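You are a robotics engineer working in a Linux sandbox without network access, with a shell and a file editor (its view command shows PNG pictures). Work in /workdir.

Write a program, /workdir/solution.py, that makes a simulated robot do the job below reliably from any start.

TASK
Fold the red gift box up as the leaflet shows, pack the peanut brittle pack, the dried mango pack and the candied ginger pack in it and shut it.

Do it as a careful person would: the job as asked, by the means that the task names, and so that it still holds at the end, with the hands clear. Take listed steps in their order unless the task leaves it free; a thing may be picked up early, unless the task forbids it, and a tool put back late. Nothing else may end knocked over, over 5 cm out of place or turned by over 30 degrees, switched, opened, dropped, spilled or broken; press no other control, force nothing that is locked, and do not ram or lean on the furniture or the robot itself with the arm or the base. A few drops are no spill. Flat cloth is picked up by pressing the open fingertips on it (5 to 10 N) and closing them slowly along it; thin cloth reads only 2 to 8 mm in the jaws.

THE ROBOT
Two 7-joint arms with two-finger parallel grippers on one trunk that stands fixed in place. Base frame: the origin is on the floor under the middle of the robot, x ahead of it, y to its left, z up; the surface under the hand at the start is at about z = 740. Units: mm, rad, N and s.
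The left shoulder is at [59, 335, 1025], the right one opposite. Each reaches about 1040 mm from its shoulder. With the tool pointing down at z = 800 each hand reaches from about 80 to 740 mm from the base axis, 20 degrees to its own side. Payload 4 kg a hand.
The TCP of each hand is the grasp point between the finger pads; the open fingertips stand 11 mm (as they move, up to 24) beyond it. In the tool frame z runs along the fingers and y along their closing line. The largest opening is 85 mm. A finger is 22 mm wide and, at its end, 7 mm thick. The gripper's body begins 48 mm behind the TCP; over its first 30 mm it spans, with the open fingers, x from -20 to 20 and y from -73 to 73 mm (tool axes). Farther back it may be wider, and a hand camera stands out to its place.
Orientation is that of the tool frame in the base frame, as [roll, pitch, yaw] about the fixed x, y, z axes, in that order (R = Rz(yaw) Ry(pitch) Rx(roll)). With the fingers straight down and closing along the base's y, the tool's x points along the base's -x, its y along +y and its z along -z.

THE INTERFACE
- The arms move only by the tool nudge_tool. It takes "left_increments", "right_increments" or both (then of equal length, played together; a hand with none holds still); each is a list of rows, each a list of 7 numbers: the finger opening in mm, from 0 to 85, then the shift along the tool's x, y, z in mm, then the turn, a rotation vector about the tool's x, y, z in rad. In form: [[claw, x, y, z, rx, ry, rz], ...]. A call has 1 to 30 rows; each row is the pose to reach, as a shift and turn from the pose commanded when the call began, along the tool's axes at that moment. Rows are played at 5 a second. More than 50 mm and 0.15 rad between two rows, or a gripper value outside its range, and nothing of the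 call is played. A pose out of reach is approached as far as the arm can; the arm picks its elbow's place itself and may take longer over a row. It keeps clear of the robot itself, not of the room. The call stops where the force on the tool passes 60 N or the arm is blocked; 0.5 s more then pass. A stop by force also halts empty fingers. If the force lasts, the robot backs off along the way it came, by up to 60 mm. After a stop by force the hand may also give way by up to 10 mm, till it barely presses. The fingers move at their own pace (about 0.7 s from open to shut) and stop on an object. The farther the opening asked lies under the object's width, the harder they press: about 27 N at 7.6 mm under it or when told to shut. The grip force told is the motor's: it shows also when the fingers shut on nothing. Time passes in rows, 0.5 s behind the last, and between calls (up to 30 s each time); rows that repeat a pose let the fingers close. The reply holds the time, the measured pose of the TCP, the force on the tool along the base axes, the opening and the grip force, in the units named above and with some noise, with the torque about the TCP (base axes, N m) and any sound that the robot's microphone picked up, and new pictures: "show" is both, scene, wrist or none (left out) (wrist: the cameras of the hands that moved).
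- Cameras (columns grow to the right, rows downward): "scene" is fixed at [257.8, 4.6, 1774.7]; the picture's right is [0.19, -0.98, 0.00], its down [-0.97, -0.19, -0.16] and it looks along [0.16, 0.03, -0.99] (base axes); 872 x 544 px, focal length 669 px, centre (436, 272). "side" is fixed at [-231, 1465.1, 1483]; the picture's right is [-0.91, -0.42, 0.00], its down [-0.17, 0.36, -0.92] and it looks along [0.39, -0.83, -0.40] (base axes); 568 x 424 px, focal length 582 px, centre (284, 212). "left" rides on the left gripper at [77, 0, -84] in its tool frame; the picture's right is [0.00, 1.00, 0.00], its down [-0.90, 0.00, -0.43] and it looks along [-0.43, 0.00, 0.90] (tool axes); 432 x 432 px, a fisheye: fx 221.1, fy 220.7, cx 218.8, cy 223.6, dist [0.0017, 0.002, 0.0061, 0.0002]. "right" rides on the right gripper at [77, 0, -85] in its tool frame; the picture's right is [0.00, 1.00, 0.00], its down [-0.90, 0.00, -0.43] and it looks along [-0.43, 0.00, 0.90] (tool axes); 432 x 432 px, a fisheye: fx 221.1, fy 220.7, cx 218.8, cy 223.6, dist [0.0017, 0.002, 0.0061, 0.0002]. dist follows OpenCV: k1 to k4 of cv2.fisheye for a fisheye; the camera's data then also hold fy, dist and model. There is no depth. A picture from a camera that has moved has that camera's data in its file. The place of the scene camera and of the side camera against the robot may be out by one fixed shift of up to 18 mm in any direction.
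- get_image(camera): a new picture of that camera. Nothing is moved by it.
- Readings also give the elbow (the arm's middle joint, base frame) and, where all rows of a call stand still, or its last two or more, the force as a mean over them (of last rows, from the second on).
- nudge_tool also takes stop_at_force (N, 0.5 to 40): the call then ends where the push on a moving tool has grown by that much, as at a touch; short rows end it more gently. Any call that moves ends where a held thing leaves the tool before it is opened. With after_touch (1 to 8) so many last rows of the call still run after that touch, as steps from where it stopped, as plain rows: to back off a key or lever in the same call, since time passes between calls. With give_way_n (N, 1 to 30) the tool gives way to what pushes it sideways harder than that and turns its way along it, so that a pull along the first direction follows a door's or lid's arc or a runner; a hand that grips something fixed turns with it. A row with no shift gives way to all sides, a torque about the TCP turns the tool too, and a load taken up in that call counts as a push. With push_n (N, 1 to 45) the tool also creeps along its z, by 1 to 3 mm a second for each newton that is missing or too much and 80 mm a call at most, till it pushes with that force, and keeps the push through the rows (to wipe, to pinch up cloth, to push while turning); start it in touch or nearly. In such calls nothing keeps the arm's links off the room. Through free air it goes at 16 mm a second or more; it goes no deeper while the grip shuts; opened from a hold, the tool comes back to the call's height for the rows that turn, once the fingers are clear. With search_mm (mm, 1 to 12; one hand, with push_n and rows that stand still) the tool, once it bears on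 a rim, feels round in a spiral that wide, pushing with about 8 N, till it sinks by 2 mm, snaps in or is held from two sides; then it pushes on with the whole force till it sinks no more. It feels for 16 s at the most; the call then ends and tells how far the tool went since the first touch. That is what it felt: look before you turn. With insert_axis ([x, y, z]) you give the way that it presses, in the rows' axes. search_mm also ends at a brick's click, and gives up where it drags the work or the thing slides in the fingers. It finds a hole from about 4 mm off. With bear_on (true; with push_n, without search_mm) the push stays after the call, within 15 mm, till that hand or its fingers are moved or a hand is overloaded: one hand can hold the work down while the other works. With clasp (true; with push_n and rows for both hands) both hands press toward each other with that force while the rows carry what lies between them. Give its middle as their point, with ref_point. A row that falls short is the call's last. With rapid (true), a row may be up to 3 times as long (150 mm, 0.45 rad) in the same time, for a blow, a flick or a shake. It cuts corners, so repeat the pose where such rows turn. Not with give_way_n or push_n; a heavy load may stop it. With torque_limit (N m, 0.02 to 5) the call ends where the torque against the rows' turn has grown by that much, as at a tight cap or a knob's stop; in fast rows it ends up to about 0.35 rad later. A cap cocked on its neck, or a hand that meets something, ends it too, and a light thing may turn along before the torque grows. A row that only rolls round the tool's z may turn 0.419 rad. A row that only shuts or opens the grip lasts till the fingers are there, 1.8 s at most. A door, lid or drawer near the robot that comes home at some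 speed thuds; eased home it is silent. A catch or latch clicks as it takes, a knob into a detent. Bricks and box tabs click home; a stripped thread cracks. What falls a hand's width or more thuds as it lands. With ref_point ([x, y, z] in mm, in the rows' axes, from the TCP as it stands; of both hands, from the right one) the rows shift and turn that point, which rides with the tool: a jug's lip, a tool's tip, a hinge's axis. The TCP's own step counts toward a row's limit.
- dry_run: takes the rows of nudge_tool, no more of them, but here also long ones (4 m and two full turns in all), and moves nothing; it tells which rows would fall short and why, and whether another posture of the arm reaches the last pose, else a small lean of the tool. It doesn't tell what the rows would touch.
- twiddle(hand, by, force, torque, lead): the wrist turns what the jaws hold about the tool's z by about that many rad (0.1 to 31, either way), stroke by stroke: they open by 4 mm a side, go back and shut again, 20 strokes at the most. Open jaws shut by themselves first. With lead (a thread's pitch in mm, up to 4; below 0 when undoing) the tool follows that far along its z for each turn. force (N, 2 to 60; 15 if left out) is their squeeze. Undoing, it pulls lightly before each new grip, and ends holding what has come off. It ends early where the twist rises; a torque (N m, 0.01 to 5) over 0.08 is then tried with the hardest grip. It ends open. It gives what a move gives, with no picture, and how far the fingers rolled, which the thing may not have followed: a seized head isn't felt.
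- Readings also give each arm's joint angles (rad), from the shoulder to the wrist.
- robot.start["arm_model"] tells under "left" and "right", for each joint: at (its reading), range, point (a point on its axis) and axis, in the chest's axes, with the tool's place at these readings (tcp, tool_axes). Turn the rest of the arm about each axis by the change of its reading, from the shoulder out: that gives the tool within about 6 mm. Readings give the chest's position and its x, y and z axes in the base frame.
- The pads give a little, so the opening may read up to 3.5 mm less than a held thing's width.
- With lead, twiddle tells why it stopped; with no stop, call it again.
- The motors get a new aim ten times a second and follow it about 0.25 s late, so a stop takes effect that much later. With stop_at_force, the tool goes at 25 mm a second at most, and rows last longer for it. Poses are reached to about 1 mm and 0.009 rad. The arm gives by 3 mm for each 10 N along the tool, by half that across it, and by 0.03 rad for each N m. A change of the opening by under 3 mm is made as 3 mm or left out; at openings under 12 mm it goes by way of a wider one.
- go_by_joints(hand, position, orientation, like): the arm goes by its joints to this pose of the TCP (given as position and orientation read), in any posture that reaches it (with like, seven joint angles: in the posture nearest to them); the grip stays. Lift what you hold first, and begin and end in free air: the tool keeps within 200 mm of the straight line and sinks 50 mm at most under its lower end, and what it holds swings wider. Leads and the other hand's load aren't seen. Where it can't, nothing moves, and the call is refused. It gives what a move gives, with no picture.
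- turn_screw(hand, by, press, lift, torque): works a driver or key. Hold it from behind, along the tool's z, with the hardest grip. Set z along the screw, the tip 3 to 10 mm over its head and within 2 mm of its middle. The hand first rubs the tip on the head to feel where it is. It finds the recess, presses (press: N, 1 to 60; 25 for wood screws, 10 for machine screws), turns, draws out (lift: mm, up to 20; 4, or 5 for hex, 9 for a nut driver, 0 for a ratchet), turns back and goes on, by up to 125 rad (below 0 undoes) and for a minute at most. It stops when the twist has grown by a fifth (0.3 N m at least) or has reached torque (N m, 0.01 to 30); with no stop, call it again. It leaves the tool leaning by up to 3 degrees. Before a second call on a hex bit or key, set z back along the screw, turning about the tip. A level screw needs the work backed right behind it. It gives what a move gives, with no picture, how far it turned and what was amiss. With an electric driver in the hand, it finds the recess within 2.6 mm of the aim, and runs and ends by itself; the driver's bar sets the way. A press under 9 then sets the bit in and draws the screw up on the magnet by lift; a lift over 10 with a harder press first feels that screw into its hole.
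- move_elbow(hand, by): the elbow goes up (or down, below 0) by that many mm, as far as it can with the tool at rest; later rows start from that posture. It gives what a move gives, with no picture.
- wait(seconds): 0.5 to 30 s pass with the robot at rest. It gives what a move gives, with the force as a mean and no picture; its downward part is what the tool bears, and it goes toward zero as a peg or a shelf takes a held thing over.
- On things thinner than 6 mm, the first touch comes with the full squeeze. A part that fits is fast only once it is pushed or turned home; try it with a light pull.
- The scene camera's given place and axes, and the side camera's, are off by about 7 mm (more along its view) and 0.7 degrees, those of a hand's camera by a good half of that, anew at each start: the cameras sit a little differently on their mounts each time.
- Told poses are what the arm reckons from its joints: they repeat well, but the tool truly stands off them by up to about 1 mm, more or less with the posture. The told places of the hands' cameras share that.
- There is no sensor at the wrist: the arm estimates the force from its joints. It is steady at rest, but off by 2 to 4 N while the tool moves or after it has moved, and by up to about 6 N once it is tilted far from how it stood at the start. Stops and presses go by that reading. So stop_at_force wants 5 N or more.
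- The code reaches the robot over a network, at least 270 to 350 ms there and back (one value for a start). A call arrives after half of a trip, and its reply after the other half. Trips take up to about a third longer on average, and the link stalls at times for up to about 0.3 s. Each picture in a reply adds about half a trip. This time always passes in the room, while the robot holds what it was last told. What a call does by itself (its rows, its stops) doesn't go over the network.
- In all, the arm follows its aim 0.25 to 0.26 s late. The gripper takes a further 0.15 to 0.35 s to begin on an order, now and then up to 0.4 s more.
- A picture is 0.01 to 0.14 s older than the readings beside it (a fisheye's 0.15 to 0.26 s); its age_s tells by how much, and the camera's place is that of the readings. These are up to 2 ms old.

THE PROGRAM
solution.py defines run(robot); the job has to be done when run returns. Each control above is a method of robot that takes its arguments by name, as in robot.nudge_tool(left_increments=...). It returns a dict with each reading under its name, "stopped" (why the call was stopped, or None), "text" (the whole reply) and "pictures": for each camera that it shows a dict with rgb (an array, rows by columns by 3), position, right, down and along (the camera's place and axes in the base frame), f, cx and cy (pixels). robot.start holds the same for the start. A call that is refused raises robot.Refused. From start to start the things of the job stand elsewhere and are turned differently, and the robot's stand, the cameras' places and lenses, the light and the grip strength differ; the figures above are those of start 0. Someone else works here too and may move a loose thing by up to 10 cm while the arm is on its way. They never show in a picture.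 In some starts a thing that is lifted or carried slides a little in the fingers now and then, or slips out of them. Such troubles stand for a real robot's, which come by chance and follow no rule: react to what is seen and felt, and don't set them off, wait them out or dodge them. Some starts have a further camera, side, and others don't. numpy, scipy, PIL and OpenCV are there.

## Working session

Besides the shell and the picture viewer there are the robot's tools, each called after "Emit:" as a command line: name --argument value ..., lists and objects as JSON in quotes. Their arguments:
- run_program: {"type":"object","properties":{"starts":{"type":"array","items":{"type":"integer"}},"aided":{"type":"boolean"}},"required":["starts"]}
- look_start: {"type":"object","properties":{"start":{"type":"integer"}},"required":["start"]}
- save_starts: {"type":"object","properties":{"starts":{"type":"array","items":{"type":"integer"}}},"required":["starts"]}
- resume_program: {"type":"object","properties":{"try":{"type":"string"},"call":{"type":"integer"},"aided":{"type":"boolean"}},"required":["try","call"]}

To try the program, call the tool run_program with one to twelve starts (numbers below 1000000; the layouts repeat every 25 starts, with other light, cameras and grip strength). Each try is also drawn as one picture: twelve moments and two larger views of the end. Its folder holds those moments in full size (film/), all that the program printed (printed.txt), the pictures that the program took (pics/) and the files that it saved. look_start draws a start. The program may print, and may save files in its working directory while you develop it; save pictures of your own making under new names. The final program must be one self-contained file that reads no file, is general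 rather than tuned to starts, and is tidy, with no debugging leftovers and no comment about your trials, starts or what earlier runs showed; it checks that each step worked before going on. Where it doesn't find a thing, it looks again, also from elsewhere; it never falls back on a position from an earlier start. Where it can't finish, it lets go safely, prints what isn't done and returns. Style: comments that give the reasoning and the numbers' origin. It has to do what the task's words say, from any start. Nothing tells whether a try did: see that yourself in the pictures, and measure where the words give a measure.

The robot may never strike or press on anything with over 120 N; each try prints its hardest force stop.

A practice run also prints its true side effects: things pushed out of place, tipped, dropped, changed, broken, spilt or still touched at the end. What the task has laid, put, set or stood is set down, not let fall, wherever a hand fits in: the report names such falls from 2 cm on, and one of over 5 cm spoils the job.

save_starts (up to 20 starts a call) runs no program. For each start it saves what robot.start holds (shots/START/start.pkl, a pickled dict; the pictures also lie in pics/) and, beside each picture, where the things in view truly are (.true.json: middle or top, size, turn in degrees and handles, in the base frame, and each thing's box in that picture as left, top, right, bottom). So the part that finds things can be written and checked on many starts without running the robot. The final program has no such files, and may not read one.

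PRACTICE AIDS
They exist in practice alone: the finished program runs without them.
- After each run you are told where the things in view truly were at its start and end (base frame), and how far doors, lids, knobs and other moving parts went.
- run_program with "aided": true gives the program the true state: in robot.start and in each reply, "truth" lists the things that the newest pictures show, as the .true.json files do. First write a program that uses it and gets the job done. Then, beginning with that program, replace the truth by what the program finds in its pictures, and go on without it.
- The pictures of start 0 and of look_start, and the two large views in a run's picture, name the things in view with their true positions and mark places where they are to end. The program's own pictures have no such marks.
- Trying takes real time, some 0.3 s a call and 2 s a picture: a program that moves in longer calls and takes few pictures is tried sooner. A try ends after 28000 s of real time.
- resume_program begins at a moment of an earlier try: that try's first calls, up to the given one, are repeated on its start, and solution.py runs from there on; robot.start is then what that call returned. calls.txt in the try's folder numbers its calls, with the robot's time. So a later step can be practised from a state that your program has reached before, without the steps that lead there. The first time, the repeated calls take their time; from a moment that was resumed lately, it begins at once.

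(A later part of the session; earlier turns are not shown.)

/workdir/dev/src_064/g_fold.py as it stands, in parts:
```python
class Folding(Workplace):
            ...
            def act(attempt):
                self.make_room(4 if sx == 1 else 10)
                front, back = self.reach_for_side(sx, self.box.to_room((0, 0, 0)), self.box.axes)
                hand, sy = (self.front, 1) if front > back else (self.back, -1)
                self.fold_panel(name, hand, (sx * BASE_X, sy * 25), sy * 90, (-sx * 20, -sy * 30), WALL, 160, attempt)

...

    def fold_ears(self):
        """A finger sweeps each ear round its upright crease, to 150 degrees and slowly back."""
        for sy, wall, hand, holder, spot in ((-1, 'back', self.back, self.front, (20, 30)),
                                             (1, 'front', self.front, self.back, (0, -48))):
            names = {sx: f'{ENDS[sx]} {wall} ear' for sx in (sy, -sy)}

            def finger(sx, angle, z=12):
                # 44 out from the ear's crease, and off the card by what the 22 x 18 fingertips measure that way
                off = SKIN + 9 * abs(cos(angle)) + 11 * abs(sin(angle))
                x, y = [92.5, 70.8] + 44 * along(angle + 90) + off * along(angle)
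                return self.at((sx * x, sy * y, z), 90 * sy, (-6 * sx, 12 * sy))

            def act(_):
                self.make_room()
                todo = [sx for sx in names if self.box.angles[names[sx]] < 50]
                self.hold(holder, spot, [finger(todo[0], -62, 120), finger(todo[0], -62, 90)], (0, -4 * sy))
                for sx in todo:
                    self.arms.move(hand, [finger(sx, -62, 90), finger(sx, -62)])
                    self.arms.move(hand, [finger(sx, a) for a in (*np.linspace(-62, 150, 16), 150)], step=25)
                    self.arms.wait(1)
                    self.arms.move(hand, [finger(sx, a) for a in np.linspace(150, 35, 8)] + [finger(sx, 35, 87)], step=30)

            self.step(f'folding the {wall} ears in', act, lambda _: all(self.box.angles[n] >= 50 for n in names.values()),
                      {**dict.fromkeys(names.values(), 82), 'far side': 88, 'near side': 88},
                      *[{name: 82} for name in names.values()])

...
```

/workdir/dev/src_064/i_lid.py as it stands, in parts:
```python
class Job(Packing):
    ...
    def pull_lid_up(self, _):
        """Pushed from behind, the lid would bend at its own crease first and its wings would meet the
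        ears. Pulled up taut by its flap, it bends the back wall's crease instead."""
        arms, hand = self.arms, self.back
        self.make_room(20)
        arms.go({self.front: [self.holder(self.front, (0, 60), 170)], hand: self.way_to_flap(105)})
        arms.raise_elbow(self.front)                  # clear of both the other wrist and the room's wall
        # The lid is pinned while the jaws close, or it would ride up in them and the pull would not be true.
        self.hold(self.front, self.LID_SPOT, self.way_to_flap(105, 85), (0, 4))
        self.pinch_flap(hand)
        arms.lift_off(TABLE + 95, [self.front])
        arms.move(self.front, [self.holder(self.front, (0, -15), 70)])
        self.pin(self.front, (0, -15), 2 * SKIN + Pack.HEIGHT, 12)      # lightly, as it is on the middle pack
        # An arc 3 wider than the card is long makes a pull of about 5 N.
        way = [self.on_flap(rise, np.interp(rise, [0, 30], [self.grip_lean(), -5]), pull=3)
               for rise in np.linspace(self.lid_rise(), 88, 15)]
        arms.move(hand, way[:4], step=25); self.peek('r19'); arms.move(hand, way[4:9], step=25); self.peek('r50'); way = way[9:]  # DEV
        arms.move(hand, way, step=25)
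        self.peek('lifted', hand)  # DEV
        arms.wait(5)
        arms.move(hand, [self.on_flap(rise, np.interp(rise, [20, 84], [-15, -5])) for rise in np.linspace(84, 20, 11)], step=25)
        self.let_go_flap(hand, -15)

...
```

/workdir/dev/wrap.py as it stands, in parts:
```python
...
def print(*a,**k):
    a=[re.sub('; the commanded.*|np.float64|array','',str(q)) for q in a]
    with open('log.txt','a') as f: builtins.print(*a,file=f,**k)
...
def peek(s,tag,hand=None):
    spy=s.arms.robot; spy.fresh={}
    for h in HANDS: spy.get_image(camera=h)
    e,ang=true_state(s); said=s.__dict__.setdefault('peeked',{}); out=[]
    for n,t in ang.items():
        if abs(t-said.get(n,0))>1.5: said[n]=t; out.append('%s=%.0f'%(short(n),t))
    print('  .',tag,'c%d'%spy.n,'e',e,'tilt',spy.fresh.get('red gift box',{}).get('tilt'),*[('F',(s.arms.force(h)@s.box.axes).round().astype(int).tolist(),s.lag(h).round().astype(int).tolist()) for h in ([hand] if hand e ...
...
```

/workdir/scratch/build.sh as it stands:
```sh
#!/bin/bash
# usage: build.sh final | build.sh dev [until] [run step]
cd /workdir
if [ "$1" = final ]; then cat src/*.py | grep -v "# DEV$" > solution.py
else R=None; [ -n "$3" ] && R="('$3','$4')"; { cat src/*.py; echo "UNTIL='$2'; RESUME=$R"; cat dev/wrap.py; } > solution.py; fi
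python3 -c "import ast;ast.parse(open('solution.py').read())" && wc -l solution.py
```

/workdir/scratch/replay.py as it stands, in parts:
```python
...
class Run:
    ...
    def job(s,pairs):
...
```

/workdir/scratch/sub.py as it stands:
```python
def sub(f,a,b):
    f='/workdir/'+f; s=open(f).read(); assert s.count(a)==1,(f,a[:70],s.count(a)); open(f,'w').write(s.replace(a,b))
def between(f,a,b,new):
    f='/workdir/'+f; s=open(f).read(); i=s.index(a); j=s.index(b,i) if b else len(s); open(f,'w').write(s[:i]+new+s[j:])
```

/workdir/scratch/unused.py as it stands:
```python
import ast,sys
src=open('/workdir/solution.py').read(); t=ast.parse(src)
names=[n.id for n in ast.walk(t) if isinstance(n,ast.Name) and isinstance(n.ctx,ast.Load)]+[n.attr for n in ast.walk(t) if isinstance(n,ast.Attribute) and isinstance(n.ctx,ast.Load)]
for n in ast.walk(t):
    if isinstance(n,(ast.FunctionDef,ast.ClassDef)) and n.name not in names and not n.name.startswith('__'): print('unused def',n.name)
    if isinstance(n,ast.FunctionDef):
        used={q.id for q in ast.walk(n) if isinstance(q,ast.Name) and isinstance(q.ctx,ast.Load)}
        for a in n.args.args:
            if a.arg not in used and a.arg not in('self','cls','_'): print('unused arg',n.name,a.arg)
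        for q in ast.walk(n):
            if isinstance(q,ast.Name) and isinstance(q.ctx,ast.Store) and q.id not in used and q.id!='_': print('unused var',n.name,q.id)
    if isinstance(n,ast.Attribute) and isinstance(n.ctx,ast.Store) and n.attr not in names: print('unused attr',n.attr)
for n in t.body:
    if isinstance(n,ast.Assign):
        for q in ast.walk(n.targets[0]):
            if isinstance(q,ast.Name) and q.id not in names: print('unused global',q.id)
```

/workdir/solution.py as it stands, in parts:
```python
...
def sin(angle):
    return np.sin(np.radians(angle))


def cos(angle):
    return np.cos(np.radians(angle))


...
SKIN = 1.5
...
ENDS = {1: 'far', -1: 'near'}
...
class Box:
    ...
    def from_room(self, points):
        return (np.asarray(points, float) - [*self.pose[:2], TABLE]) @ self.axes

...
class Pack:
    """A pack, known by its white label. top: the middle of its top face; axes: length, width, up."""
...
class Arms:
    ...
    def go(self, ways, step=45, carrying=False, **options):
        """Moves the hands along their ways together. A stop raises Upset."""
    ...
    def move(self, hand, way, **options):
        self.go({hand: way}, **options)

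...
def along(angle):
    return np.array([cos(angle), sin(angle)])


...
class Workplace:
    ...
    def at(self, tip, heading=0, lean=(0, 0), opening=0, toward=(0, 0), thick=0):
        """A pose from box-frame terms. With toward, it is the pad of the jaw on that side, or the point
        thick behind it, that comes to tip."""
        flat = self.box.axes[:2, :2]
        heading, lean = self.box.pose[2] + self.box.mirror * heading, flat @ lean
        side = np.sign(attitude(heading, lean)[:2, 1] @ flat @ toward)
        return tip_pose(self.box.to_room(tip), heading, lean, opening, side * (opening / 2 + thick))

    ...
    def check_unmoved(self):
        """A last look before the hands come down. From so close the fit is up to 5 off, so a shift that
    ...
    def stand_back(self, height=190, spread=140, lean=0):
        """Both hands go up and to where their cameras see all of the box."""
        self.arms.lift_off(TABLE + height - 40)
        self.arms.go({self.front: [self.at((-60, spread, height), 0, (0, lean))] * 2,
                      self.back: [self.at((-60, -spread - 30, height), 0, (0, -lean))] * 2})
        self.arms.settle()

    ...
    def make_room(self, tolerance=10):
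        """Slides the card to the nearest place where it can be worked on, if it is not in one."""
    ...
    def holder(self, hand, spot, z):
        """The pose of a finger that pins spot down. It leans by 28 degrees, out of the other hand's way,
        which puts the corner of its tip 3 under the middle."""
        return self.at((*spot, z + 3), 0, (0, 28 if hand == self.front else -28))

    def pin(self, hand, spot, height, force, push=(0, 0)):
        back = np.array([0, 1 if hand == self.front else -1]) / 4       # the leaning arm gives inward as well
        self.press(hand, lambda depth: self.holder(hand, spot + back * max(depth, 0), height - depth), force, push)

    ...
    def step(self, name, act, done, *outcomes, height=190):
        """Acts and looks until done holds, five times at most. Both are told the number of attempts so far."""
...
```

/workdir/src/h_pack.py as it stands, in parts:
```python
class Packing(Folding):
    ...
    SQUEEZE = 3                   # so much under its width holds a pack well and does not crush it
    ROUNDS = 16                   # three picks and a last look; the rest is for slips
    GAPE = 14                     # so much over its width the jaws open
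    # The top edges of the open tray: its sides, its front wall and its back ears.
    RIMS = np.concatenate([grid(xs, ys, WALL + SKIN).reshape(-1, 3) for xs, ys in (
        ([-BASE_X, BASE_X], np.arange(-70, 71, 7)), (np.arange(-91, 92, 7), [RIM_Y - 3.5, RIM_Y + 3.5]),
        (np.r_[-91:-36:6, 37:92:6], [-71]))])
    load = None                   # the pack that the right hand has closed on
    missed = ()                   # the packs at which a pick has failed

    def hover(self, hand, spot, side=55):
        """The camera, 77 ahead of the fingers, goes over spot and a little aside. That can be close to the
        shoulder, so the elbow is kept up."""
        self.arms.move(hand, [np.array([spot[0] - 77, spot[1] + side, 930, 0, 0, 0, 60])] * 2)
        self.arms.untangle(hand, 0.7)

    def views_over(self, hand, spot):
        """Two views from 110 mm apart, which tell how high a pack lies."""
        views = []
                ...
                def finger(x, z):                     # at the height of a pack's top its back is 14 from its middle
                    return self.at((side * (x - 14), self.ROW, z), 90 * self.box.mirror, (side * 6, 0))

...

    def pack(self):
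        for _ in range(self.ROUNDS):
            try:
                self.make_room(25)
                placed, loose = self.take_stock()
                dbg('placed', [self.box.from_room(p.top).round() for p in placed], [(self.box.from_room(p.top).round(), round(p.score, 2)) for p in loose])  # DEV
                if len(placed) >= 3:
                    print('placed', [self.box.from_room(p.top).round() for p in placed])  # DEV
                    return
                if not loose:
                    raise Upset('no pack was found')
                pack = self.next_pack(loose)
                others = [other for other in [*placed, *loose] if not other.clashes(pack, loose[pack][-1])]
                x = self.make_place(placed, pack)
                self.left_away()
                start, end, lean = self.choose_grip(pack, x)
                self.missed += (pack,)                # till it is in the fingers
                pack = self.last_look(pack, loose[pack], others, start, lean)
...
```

```bash
cd /workdir
PYTHONPATH=scratch python3 - <<'EOF'
from sub import *
f='src/g_fold.py'
sub(f,"""    def fold_ears(self):
""","""    def behind_ear(self, sx, sy, angle, z=12):
        \"\"\"A finger 44 out from an ear's crease, and off the card by what the 22 x 18 fingertips measure that way.\"\"\"
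        off = SKIN + 9 * abs(cos(angle)) + 11 * abs(sin(angle))
        x, y = [92.5, 70.8] + 44 * along(angle + 90) + off * along(angle)
        return self.at((sx * x, sy * y, z), 90 * sy, (-6 * sx, 12 * sy))

    def fold_ears(self):
""")
between(f,"            def finger(sx, angle, z=12):","            def act(_):\n                self.make_room()\n                todo","""            def finger(sx, *place):
                return self.behind_ear(sx, sy, *place)

""")
f='src/h_pack.py'
sub(f,"""    def pack(self):
        for _ in range(self.ROUNDS):
""","""    def pin_middle_pack(self):
        self.arms.move(self.front, [self.holder(self.front, (0, -15), 70)])
        self.pin(self.front, (0, -15), 2 * SKIN + Pack.HEIGHT, 12)      # lightly, as it is food

    def tuck_ears(self, _):
        \"\"\"A falling pack can bend a back ear outward, and 17 degrees of that jam the rising back wall.
        Red over red, it does not show in the outline; so both ears are pushed square.\"\"\"
        arms = self.arms
        self.make_room()
        self.stand_back()
        arms.go({self.front: [self.holder(self.front, (0, 5), 120)], self.back: [self.behind_ear(1, -1, 20, 120)]})
        self.check_unmoved()
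        self.pin_middle_pack()
        for sx in ENDS:
            arms.move(self.back, [self.behind_ear(sx, -1, 20, 90), self.behind_ear(sx, -1, 20)])
            arms.move(self.back, [self.behind_ear(sx, -1, angle) for angle in (45, 70, 92, 92, 92, 60)]
                      + [self.behind_ear(sx, -1, 60, 90)], step=15)
            self.peek('ear', self.back)  # DEV
        self.ears_tucked = True

    def pack(self):
        self.fill_box()
        self.step('pushing the ears square', self.tuck_ears, lambda _: self.ears_tucked)

    def fill_box(self):
        for rounds in range(self.ROUNDS):
""")
sub(f,"""                    print('placed', [self.box.from_room(p.top).round() for p in placed])  # DEV
""","""                    print('placed', [self.box.from_room(p.top).round() for p in placed])  # DEV
                    self.ears_tucked = rounds <= 3    # more rounds mean that a pack may have fallen
""")
sub(f,"""    missed = ()                   # the packs at which a pick has failed
""","""    missed = ()                   # the packs at which a pick has failed
    ears_tucked = True
""")
f='src/i_lid.py'
sub(f,"""        arms.move(self.front, [self.holder(self.front, (0, -15), 70)])
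        self.pin(self.front, (0, -15), 2 * SKIN + Pack.HEIGHT, 12)      # lightly, as it is on the middle pack
""","""        self.pin_middle_pack()
""")
EOF
cat > dev/exp6.py <<'EOF'
def experiment(job):
    job.ears_tucked=False; job.peek('before',job.back)
    job.step('pushing the ears square', job.tuck_ears, lambda _: job.ears_tucked); job.peek('after',job.back)
    return 'fold_back_wall'
EOF
{ cat src/*.py; echo "UNTIL=None; RESUME=('066','fold_back_wall')"; cat dev/wrap.py dev/exp6.py; } > solution.py; python3 -m py_compile solution.py && cat runs/066_start0/cks.txt runs/066_start1/cks.txt | grep back_wall
```

```text
fold_back_wall 342 t732
fold_back_wall 321 t692
```

Emit:
resume_program --try "066_start0" --call 342 --aided true

```text
start 0: the program ran to its end; ended at 1080 s after 210 calls; force stops 0; side effects: none; picture: runs/067_start0/film.png
truly, at the start (base frame, mm): red gift box middle [404.0, 297.0, 741.0], turned -175.0 degrees; peanut brittle pack middle [481.0, -138.0, 758.0], turned 163.0 degrees; red gift box inside top [404.0, 295.0, 743.0], turned -175.0 degrees; dried mango pack middle [459.0, -213.0, 758.0], turned 163.0 degrees; candied ginger pack middle [436.0, -288.0, 758.0], turned 163.0 degrees; red gift box left back ear middle [527.0, 209.0, 741.0], turned to 0.0 degrees (shut 90.0, open 0.0); red gift box left side middle [519.0, 306.0, 741.0], turned to 0.0 degrees (shut 90.0, open 0.0); sweets board middle [459.0, -213.0, 744.0], turned 163.0 degrees; red gift box back wall middle [412.0, 199.0, 741.0], turned to -0.0 degrees (shut 90.0, open 0.0); red gift box left lid wing middle [524.0, 112.0, 741.0], turned to 0.0 degrees (shut 90.0, open 0.0); gift box leaflet middle [726.0, 165.0, 873.0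], turned -91.0 degrees; red gift box lid middle [419.0, 106.0, 741.0], turned to -0.0 degrees (shut 90.0, open 0.0); red gift box left front ear middle [511.0, 406.0, 741.0], turned to -0.0 degrees (shut 90.0, open 0.0); red gift box front wall middle [396.0, 395.0, 741.0], turned to -0.0 degrees (shut 90.0, open 0.0); red gift box lid flap middle [426.0, 18.0, 741.0], turned to 0.0 degrees (shut 90.0, open 0.0); red gift box right back ear middle [297.0, 191.0, 741.0], turned to 0.0 degrees (shut 90.0, open 0.0)
truly, at the end (base frame, mm): red gift box middle [422.0, 283.0, 741.0], turned -175.0 degrees; peanut brittle pack middle [473.0, 280.0, 764.0], turned 94.0 degrees; red gift box inside top [422.0, 282.0, 743.0], turned -175.0 degrees; dried mango pack middle [431.0, 280.0, 753.0], turned 96.0 degrees; candied ginger pack middle [367.0, 271.0, 753.0], turned 94.0 degrees; red gift box right front ear middle [354.0, 349.0, 766.0], turned to 89.6 degrees (shut 90.0, open 0.0); red gift box wall top middle [416.0, 354.0, 790.0], turned to 81.2 degrees (shut 90.0, open 0.0); red gift box front wall middle [416.0, 358.0, 766.0], turned to 89.5 degrees (shut 90.0, open 0.0); red gift box inner wall middle [416.0, 350.0, 767.0], turned to 97.8 degrees (shut 90.0, open 0.0); red gift box lid flap middle [417.0, 346.0, 773.0], turned to 88.1 degrees (shut 90.0, open 0.0); red gift box right back ear middle [364.0, 207.0, 766.0], turned to 89.4 degrees (shut 90.0, open 0.0); red gift box back wall middle [429.0, 209.0, 766.0], turned to 87.3 degrees (shut 90.0, open 0.0); red gift box left front ear middle [478.0, 360.0, 766.0], turned to 89.6 degrees (shut 90.0, open 0.0); red gift box right side middle [331.0, 275.0, 766.0], turned to 89.3 degrees (shut 90.0, open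 0.0); red gift box right lid wing middle [337.0, 272.0, 773.0], turned to 94.2 degrees (shut 90.0, open 0.0); red gift box left back ear middle [493.0, 218.0, 766.0], turned to 89.4 degrees (shut 90.0, open 0.0)
truly, parts that move: red gift box left back ear turns from 90 (shut) to 0 (open) degrees: 0 at the start, -74.9 to 146.9 on the way, 89.4 at the end; red gift box left side turns from 90 (shut) to 0 (open) degrees: 0 at the start, 0 to 159.7 on the way, 88.6 at the end; red gift box back wall turns from 90 (shut) to 0 (open) degrees: -0 at the start, -0.9 to 90.5 on the way, 87.3 at the end; red gift box left lid wing turns from 90 (shut) to 0 (open) degrees: 0 at the start, 0 to 165.5 on the way, 94.2 at the end; red gift box lid turns from 90 (shut) to 0 (open) degrees: -0 at the start, -2.9 to 91.3 on the way, 91.3 at the end; red gift box left front ear turns from 90 (shut) to 0 (open) degrees: -0 at the start, -75 to 148.9 on the way, 89.6 at the end; red gift box front wall turns from 90 (shut) to 0 (open) degrees: -0 at the start, -0.1 to 90.6 on the way, 89.5 at the end; red gift box lid flap turns from 90 (shut) to 0 (open) degrees: 0 at the start, -4.8 to 130.4 on the way, 88.1 at the end
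```

Emit:
resume_program --try "066_start1" --call 321 --aided true

```text
start 1: the program ran to its end; ended at 1043 s after 212 calls; force stops 0; side effects: gb mango was dropped, not set down; peanut brittle pack was let fall 3 cm into its place; picture: runs/068_start1/film.png
truly, at the start (base frame, mm): red gift box middle [509.0, 187.0, 741.0], turned -159.0 degrees; peanut brittle pack middle [654.0, -261.0, 758.0], turned 74.0 degrees; red gift box inside top [509.0, 185.0, 743.0], turned -159.0 degrees; dried mango pack middle [579.0, -239.0, 758.0], turned 74.0 degrees; candied ginger pack middle [504.0, -218.0, 758.0], turned 74.0 degrees; red gift box back wall middle [544.0, 95.0, 741.0], turned to -0.0 degrees (shut 90.0, open 0.0); red gift box right back ear middle [437.0, 54.0, 741.0], turned to 0.0 degrees (shut 90.0, open 0.0); red gift box right side middle [401.0, 145.0, 741.0], turned to 0.0 degrees (shut 90.0, open 0.0); red gift box left back ear middle [652.0, 137.0, 741.0], turned to 0.0 degrees (shut 90.0, open 0.0); red gift box left side middle [617.0, 229.0, 741.0], turned to 0.0 degrees (shut 90.0, open 0.0); red gift box lid middle [578.0, 8.0, 741.0], turned to -0.0 degrees (shut 90.0, open 0.0); red gift box front wall middle [473.0, 278.0, 741.0], turned to -0.0 degrees (shut 90.0, open 0.0); red gift box right lid wing middle [481.0, -32.0, 741.0], turned to 0.0 degrees (shut 90.0, open 0.0); red gift box left lid wing middle [677.0, 44.0, 741.0], turned to 0.0 degrees (shut 90.0, open 0.0); red gift box wall top middle [463.0, 304.0, 741.0], turned to -0.0 degrees (shut 90.0, open 0.0); red gift box right front ear middle [365.0, 238.0, 741.0], turned to -0.0 degrees (shut 90.0, open 0.0)
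truly, at the end (base frame, mm): red gift box middle [540.0, 207.0, 741.0], turned 175.0 degrees; peanut brittle pack middle [589.0, 188.0, 753.0], turned 80.0 degrees; red gift box inside top [540.0, 205.0, 743.0], turned 175.0 degrees; dried mango pack middle [547.0, 196.0, 753.0], turned 80.0 degrees; candied ginger pack middle [483.0, 205.0, 753.0], turned 87.0 degrees; red gift box right front ear middle [484.0, 283.0, 766.0], turned to 89.6 degrees (shut 90.0, open 0.0); red gift box wall top middle [546.0, 278.0, 790.0], turned to 82.6 degrees (shut 90.0, open 0.0); red gift box front wall middle [547.0, 281.0, 766.0], turned to 89.4 degrees (shut 90.0, open 0.0); red gift box inner wall middle [546.0, 274.0, 767.0], turned to 96.4 degrees (shut 90.0, open 0.0); red gift box lid flap middle [546.0, 270.0, 764.0], turned to 87.5 degrees (shut 90.0, open 0.0); red gift box right back ear middle [469.0, 142.0, 766.0], turned to 89.6 degrees (shut 90.0, open 0.0); red gift box back wall middle [533.0, 133.0, 766.0], turned to 89.9 degrees (shut 90.0, open 0.0); red gift box left front ear middle [609.0, 272.0, 766.0], turned to 89.6 degrees (shut 90.0, open 0.0); red gift box right side middle [449.0, 215.0, 766.0], turned to 89.5 degrees (shut 90.0, open 0.0); red gift box right lid wing middle [455.0, 212.0, 768.0], turned to 94.6 degrees (shut 90.0, open 0.0); red gift box left back ear middle [598.0, 131.0, 766.0], turned to 89.6 degrees (shut 90.0, open 0.0)
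truly, parts that move: red gift box back wall turns from 90 (shut) to 0 (open) degrees: -0 at the start, -0.9 to 90.5 on the way, 89.9 at the end; red gift box right back ear turns from 90 (shut) to 0 (open) degrees: 0 at the start, -76 to 148.4 on the way, 89.6 at the end; red gift box right side turns from 90 (shut) to 0 (open) degrees: 0 at the start, 0 to 160.1 on the way, 89.5 at the end; red gift box left back ear turns from 90 (shut) to 0 (open) degrees: 0 at the start, -74.4 to 148.2 on the way, 89.6 at the end; red gift box left side turns from 90 (shut) to 0 (open) degrees: 0 at the start, 0 to 159.6 on the way, 89.5 at the end; red gift box lid turns from 90 (shut) to 0 (open) degrees: -0 at the start, -3 to 92.7 on the way, 92.7 at the end; red gift box front wall turns from 90 (shut) to 0 (open) degrees: -0 at the start, -0.1 to 90.6 on the way, 89.4 at the end; red gift box right lid wing turns from 90 (shut) to 0 (open) degrees: 0 at the start, 0 to 165.6 on the way, 94.6 at the end
```

```bash
cd /workdir; for r in runs/067* runs/068*; do echo == $r; grep -v 'TEXT\|pinched\|r19' $r/log.txt | cut -c1-150 | head -24; tail -2 $r/log.txt; done
```

```text
== runs/067_start0
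  . before c344 e [ 0.6  0.2 -0.1] tilt 0 ('F', [1, 1, -1], [0, 1, 1]) Nbe=78 Fbe=70
  . ear c356 e [ 0.2  0.2 -0.1] tilt 0 ('F', [1, 0, -3], [0, 0, 0]) Fbe=81
  . ear c360 e [ 0.2  0.2 -0.1] tilt 0 ('F', [2, -1, 0], [-1, 0, 0]) Nbe=83
  . after c366 e [0.  0.2 0. ] tilt 0 ('F', [2, 0, 0], [1, 1, 0]) 
 c386 t795 cost0.01 mv2 e0.4,-0.0,0.0 fl=27/21
  . r50 c412 e [ 1.  -0.5 -0.4] tilt 0 ('F', [1, -2, 10], [0, -2, 4]) ('F', [2, -2, -3], [0, 0, 1]) fl=32 bw=41 Nbe=85 Fbe=85
  . lifted c415 e [ 0.7 -0.5 -0.4] tilt 0 ('F', [4, -3, 2], [0, -1, 2]) fl=-5 bw=81 Nbe=89 Fbe=89
 c422 t849 cost0.01 mv2 e0.0,0.1,0.1 bw=20/22 fl=25/26
 c431 t860 cost0.05 mv2 e0.2,2.6,-0.2 bw=0/-0
 c444 t893 cost0.01 mv3 e0.2,0.1,0.1 Fwg=97
 c466 t937 cost0.01 mv3 e0.0,-0.1,0.2 Nwg=97/94
  . r50 c492 e [-1.5 -0.8 -0.1] tilt 0 ('F', [2, -2, 11], [1, -1, 4]) ('F', [0, -1, 0], [0, -1, -1]) fl=34 bw=45 Fbe=85 Nbe=85
  . lifted c495 e [-1.5 -0.8 -0.1] tilt 0 ('F', [1, -4, 1], [-1, -1, 1]) fl=-4 bw=82 Fbe=89 Nbe=89
 c502 t992 cost0.01 mv2 e-0.1,-0.2 bw=21/23
  . refolded c512 e [ 1.2 -2.  -1. ] tilt 0 ('F', [1, 1, 1], [-1, 0, 0]) fl=130 bw=14
 c518 t1023 cost0.01 mv3 e-0.2,-0.1 bw=15/17 fl=76/76
  . bw 48 c525 e [-0.1 -0.   0.2] tilt 0 ('F', [1, 0, 0], [0, 1, 0]) ('F', [0, -2, -1], [0, 0, 1]) fl=76 L=3
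  . bw 76 c528 e [-0.   0.8  0.2] tilt 0 ('F', [1, 1, 0], [0, 1, 0]) ('F', [0, 0, 0], [0, -1, 0]) L=7 bw=81
  . lid 66 c531 e [-0.4  1. ] tilt 0 ('F', [1, 1, 0], [-1, 1, 0]) ('F', [0, -2, 2], [0, -1, 1]) L=68 bw=90 Nbe=90 Fbe=90
  . tucked c534 e [-0.4  1. ] tilt 0 ('F', [3, 2, -1], [0, 2, 0]) ('F', [-1, -5, 4], [0, -1, 2]) fl=103 L=66
  . lowered c537 e [0.6 0.9] tilt 0 ('F', [3, 2, -2], [-1, 2, -1]) ('F', [-2, -8, 13], [1, -2, 7]) fl=107 L=77
  . entered c540 e [0.6 0.9] tilt 0 ('F', [1, 3, -1], [-1, 2, 0]) ('F', [-1, -1, 4], [1, -1, 1]) fl=94 L=86
  . home c543 e [0.9 0.4 0.1] tilt 0 ('F', [2, 1, 0], [0, 1, 0]) ('F', [-4, -5, 14], [0, 1, 10]) L=91 fl=89 Ns=89
 c549 t1075 cost0.02 mv2 e-1.0,-0.5,0.1 bw=86/87 L=90/91 fl=92/88 Fbe=88 Nbe=88/89
DONE
end c552 t1079 elbow (447.0, 'shut_lid') end 788.0
== runs/068_start1
  . before c323 e [ 0.2 -0.6  0. ] tilt 0 ('F', [1, 0, 1], [-1, 0, 0]) Fbe=65
  . ear c335 e [ 0.  -0.7  0. ] tilt 0 ('F', [-1, -2, 0], [0, 0, 0]) Fbe=82
  . ear c339 e [ 0.  -0.7  0. ] tilt 0 ('F', [0, -1, 1], [0, 0, 1]) 
  . after c345 e [ 0.4 -0.5 -0. ] tilt 0 ('F', [0, -1, 1], [0, 0, -1]) 
 c364 t753 cost0.01 mv3 e0.1,-0.6,-0.1 fl=26/21
  . r50 c392 e [ 1.1 -0.6 -0.4] tilt 0 ('F', [0, -1, 10], [2, -2, 7]) ('F', [1, -1, -2], [0, -1, 0]) fl=33 bw=41 Nbe=85 Fbe=85
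  . lifted c395 e [ 1.1 -0.6 -0.4] tilt 0 ('F', [1, -2, 4], [0, -1, 2]) fl=-5 bw=81 Nbe=89 Fbe=89
 c402 t809 cost0.01 mv2 e0.4,-0.2 bw=20/22 fl=24/26
 c424 t855 cost0.01 mv4 e0.1,-0.0,-0.1 Fwg=98
 c446 t899 cost0.01 mv4 e0.4,-0.5,0.0 Nwg=97/95
  . r50 c473 e [-0.3 -3.3 -0.3] tilt 0 ('F', [-2, 1, 8], [1, 0, 4]) ('F', [0, -1, -2], [0, 0, -1]) fl=33 bw=46 Fbe=86 Nbe=86
  . lifted c476 e [-0.1 -2.5 -0.2] tilt 1 ('F', [-1, -2, -5], [1, 0, 0]) fl=-5 bw=84 Fbe=89 Nbe=89
 c483 t954 cost0.01 mv1 e0.2,-0.6 bw=21/24
  . refolded c493 e [ 1.4  2.4 -0.6] tilt 0 ('F', [1, 2, 1], [1, 2, 1]) fl=130 bw=15
 c499 t986 cost0.00 mv2 e0.4,-0.4 bw=16/19 fl=73/74
  . bw 48 c506 e [ 0.4 -0.2  0. ] tilt 0 ('F', [0, 1, 0], [0, 1, 0]) ('F', [-1, -2, 0], [1, -1, 0]) fl=74 L=3
  . bw 76 c509 e [ 0.3 -0.1 -0.1] tilt 0 ('F', [0, 2, 0], [0, 1, 0]) ('F', [-1, -3, 1], [1, -1, 0]) L=7 bw=81
  . lid 66 c512 e [0.2 1. ] tilt 0 ('F', [0, 3, 1], [0, 2, 0]) ('F', [-1, -4, 3], [0, -1, 0]) L=68 bw=90 Fbe=90 Nbe=90
  . tucked c515 e [0.2 1. ] tilt 0 ('F', [0, 4, 0], [0, 2, 0]) ('F', [-2, -5, 5], [0, -2, 2]) fl=103 L=65
  . lowered c518 e [0.2 1. ] tilt 0 ('F', [1, 5, -1], [0, 2, -1]) ('F', [-3, -9, 13], [1, -2, 7]) fl=107 L=77
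  . entered c521 e [0.2 1. ] tilt 0 ('F', [1, 4, 0], [0, 2, 0]) ('F', [0, -3, 4], [1, -1, 1]) fl=94 L=86
  . home c524 e [0.3 0.2 0.1] tilt 0 ('F', [1, 3, 0], [0, 1, 0]) ('F', [-4, -7, 12], [0, 0, 8]) L=92 fl=88 Fs=90
 c530 t1037 cost0.01 mv2 e0.1,-1.4,-0.2 bw=90/90 L=83/93 fl=90/88 Nbe=88/90
 c533 t1042 cost0.01 mv0 e0.4,-1.4,-0.2 Fbe=88/90
DONE
end c533 t1042 elbow (426.0, 'shut_lid') end 692.0
```

```bash
cd /workdir && scratch/build.sh final && wc solution.py && awk 'length>130' solution.py | head; python3 scratch/unused.py; python3 scratch/mock.py 2 2>&1 | tail -20; grep -n -i "dbg\|peek\|DEV\|truth" solution.py | head
```

```text
1608 solution.py
 1608 11665 90536 solution.py
unused def run
Traceback (most recent call last):
  File "/workdir/scratch/mock.py", line 52, in <module>
    r=R(); G['run'](r)
           ~~~~~~~~^^^
  File "solution.py", line 1602, in run
    todo[0]()
    ~~~~~~~^^
  File "solution.py", line 1381, in pack
    self.fill_box()
    ~~~~~~~~~~~~~^^
  File "solution.py", line 1388, in fill_box
    placed, loose = self.take_stock()
                    ~~~~~~~~~~~~~~~^^
  File "solution.py", line 1204, in take_stock
    add(find_packs(views, by_box), views)
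        ~~~~~~~~~~^^^^^^^^^^^^^^^
TypeError: find() takes 1 positional argument but 2 were given
```

```bash
cd /workdir; ls dev; cat scratch/build.sh
```

```text
e1.py
e2.py
e3.py
e4.py
e5.py
e6.py
e7.py
e8.py
exp.py
exp2.py
exp3.py
exp4.py
exp5.py
exp6.py
final_057.py
final_059.py
from_run.py
lib0.py
lib1.py
lib2.py
src_037
src_044
src_048
src_049
src_050
src_054
src_057
src_057a
src_059
src_064
src_pre039
steps1.py
steps2.py
wrap.py
#!/bin/bash
# usage: build.sh final | build.sh dev [until] [run step]
cd /workdir
if [ "$1" = final ]; then cat src/*.py | grep -v "# DEV$" > solution.py
else R=None; [ -n "$3" ] && R="('$3','$4')"; { cat src/*.py; echo "UNTIL='$2'; RESUME=$R"; cat dev/wrap.py; } > solution.py; fi
python3 -c "import ast;ast.parse(open('solution.py').read())" && wc -l solution.py
```

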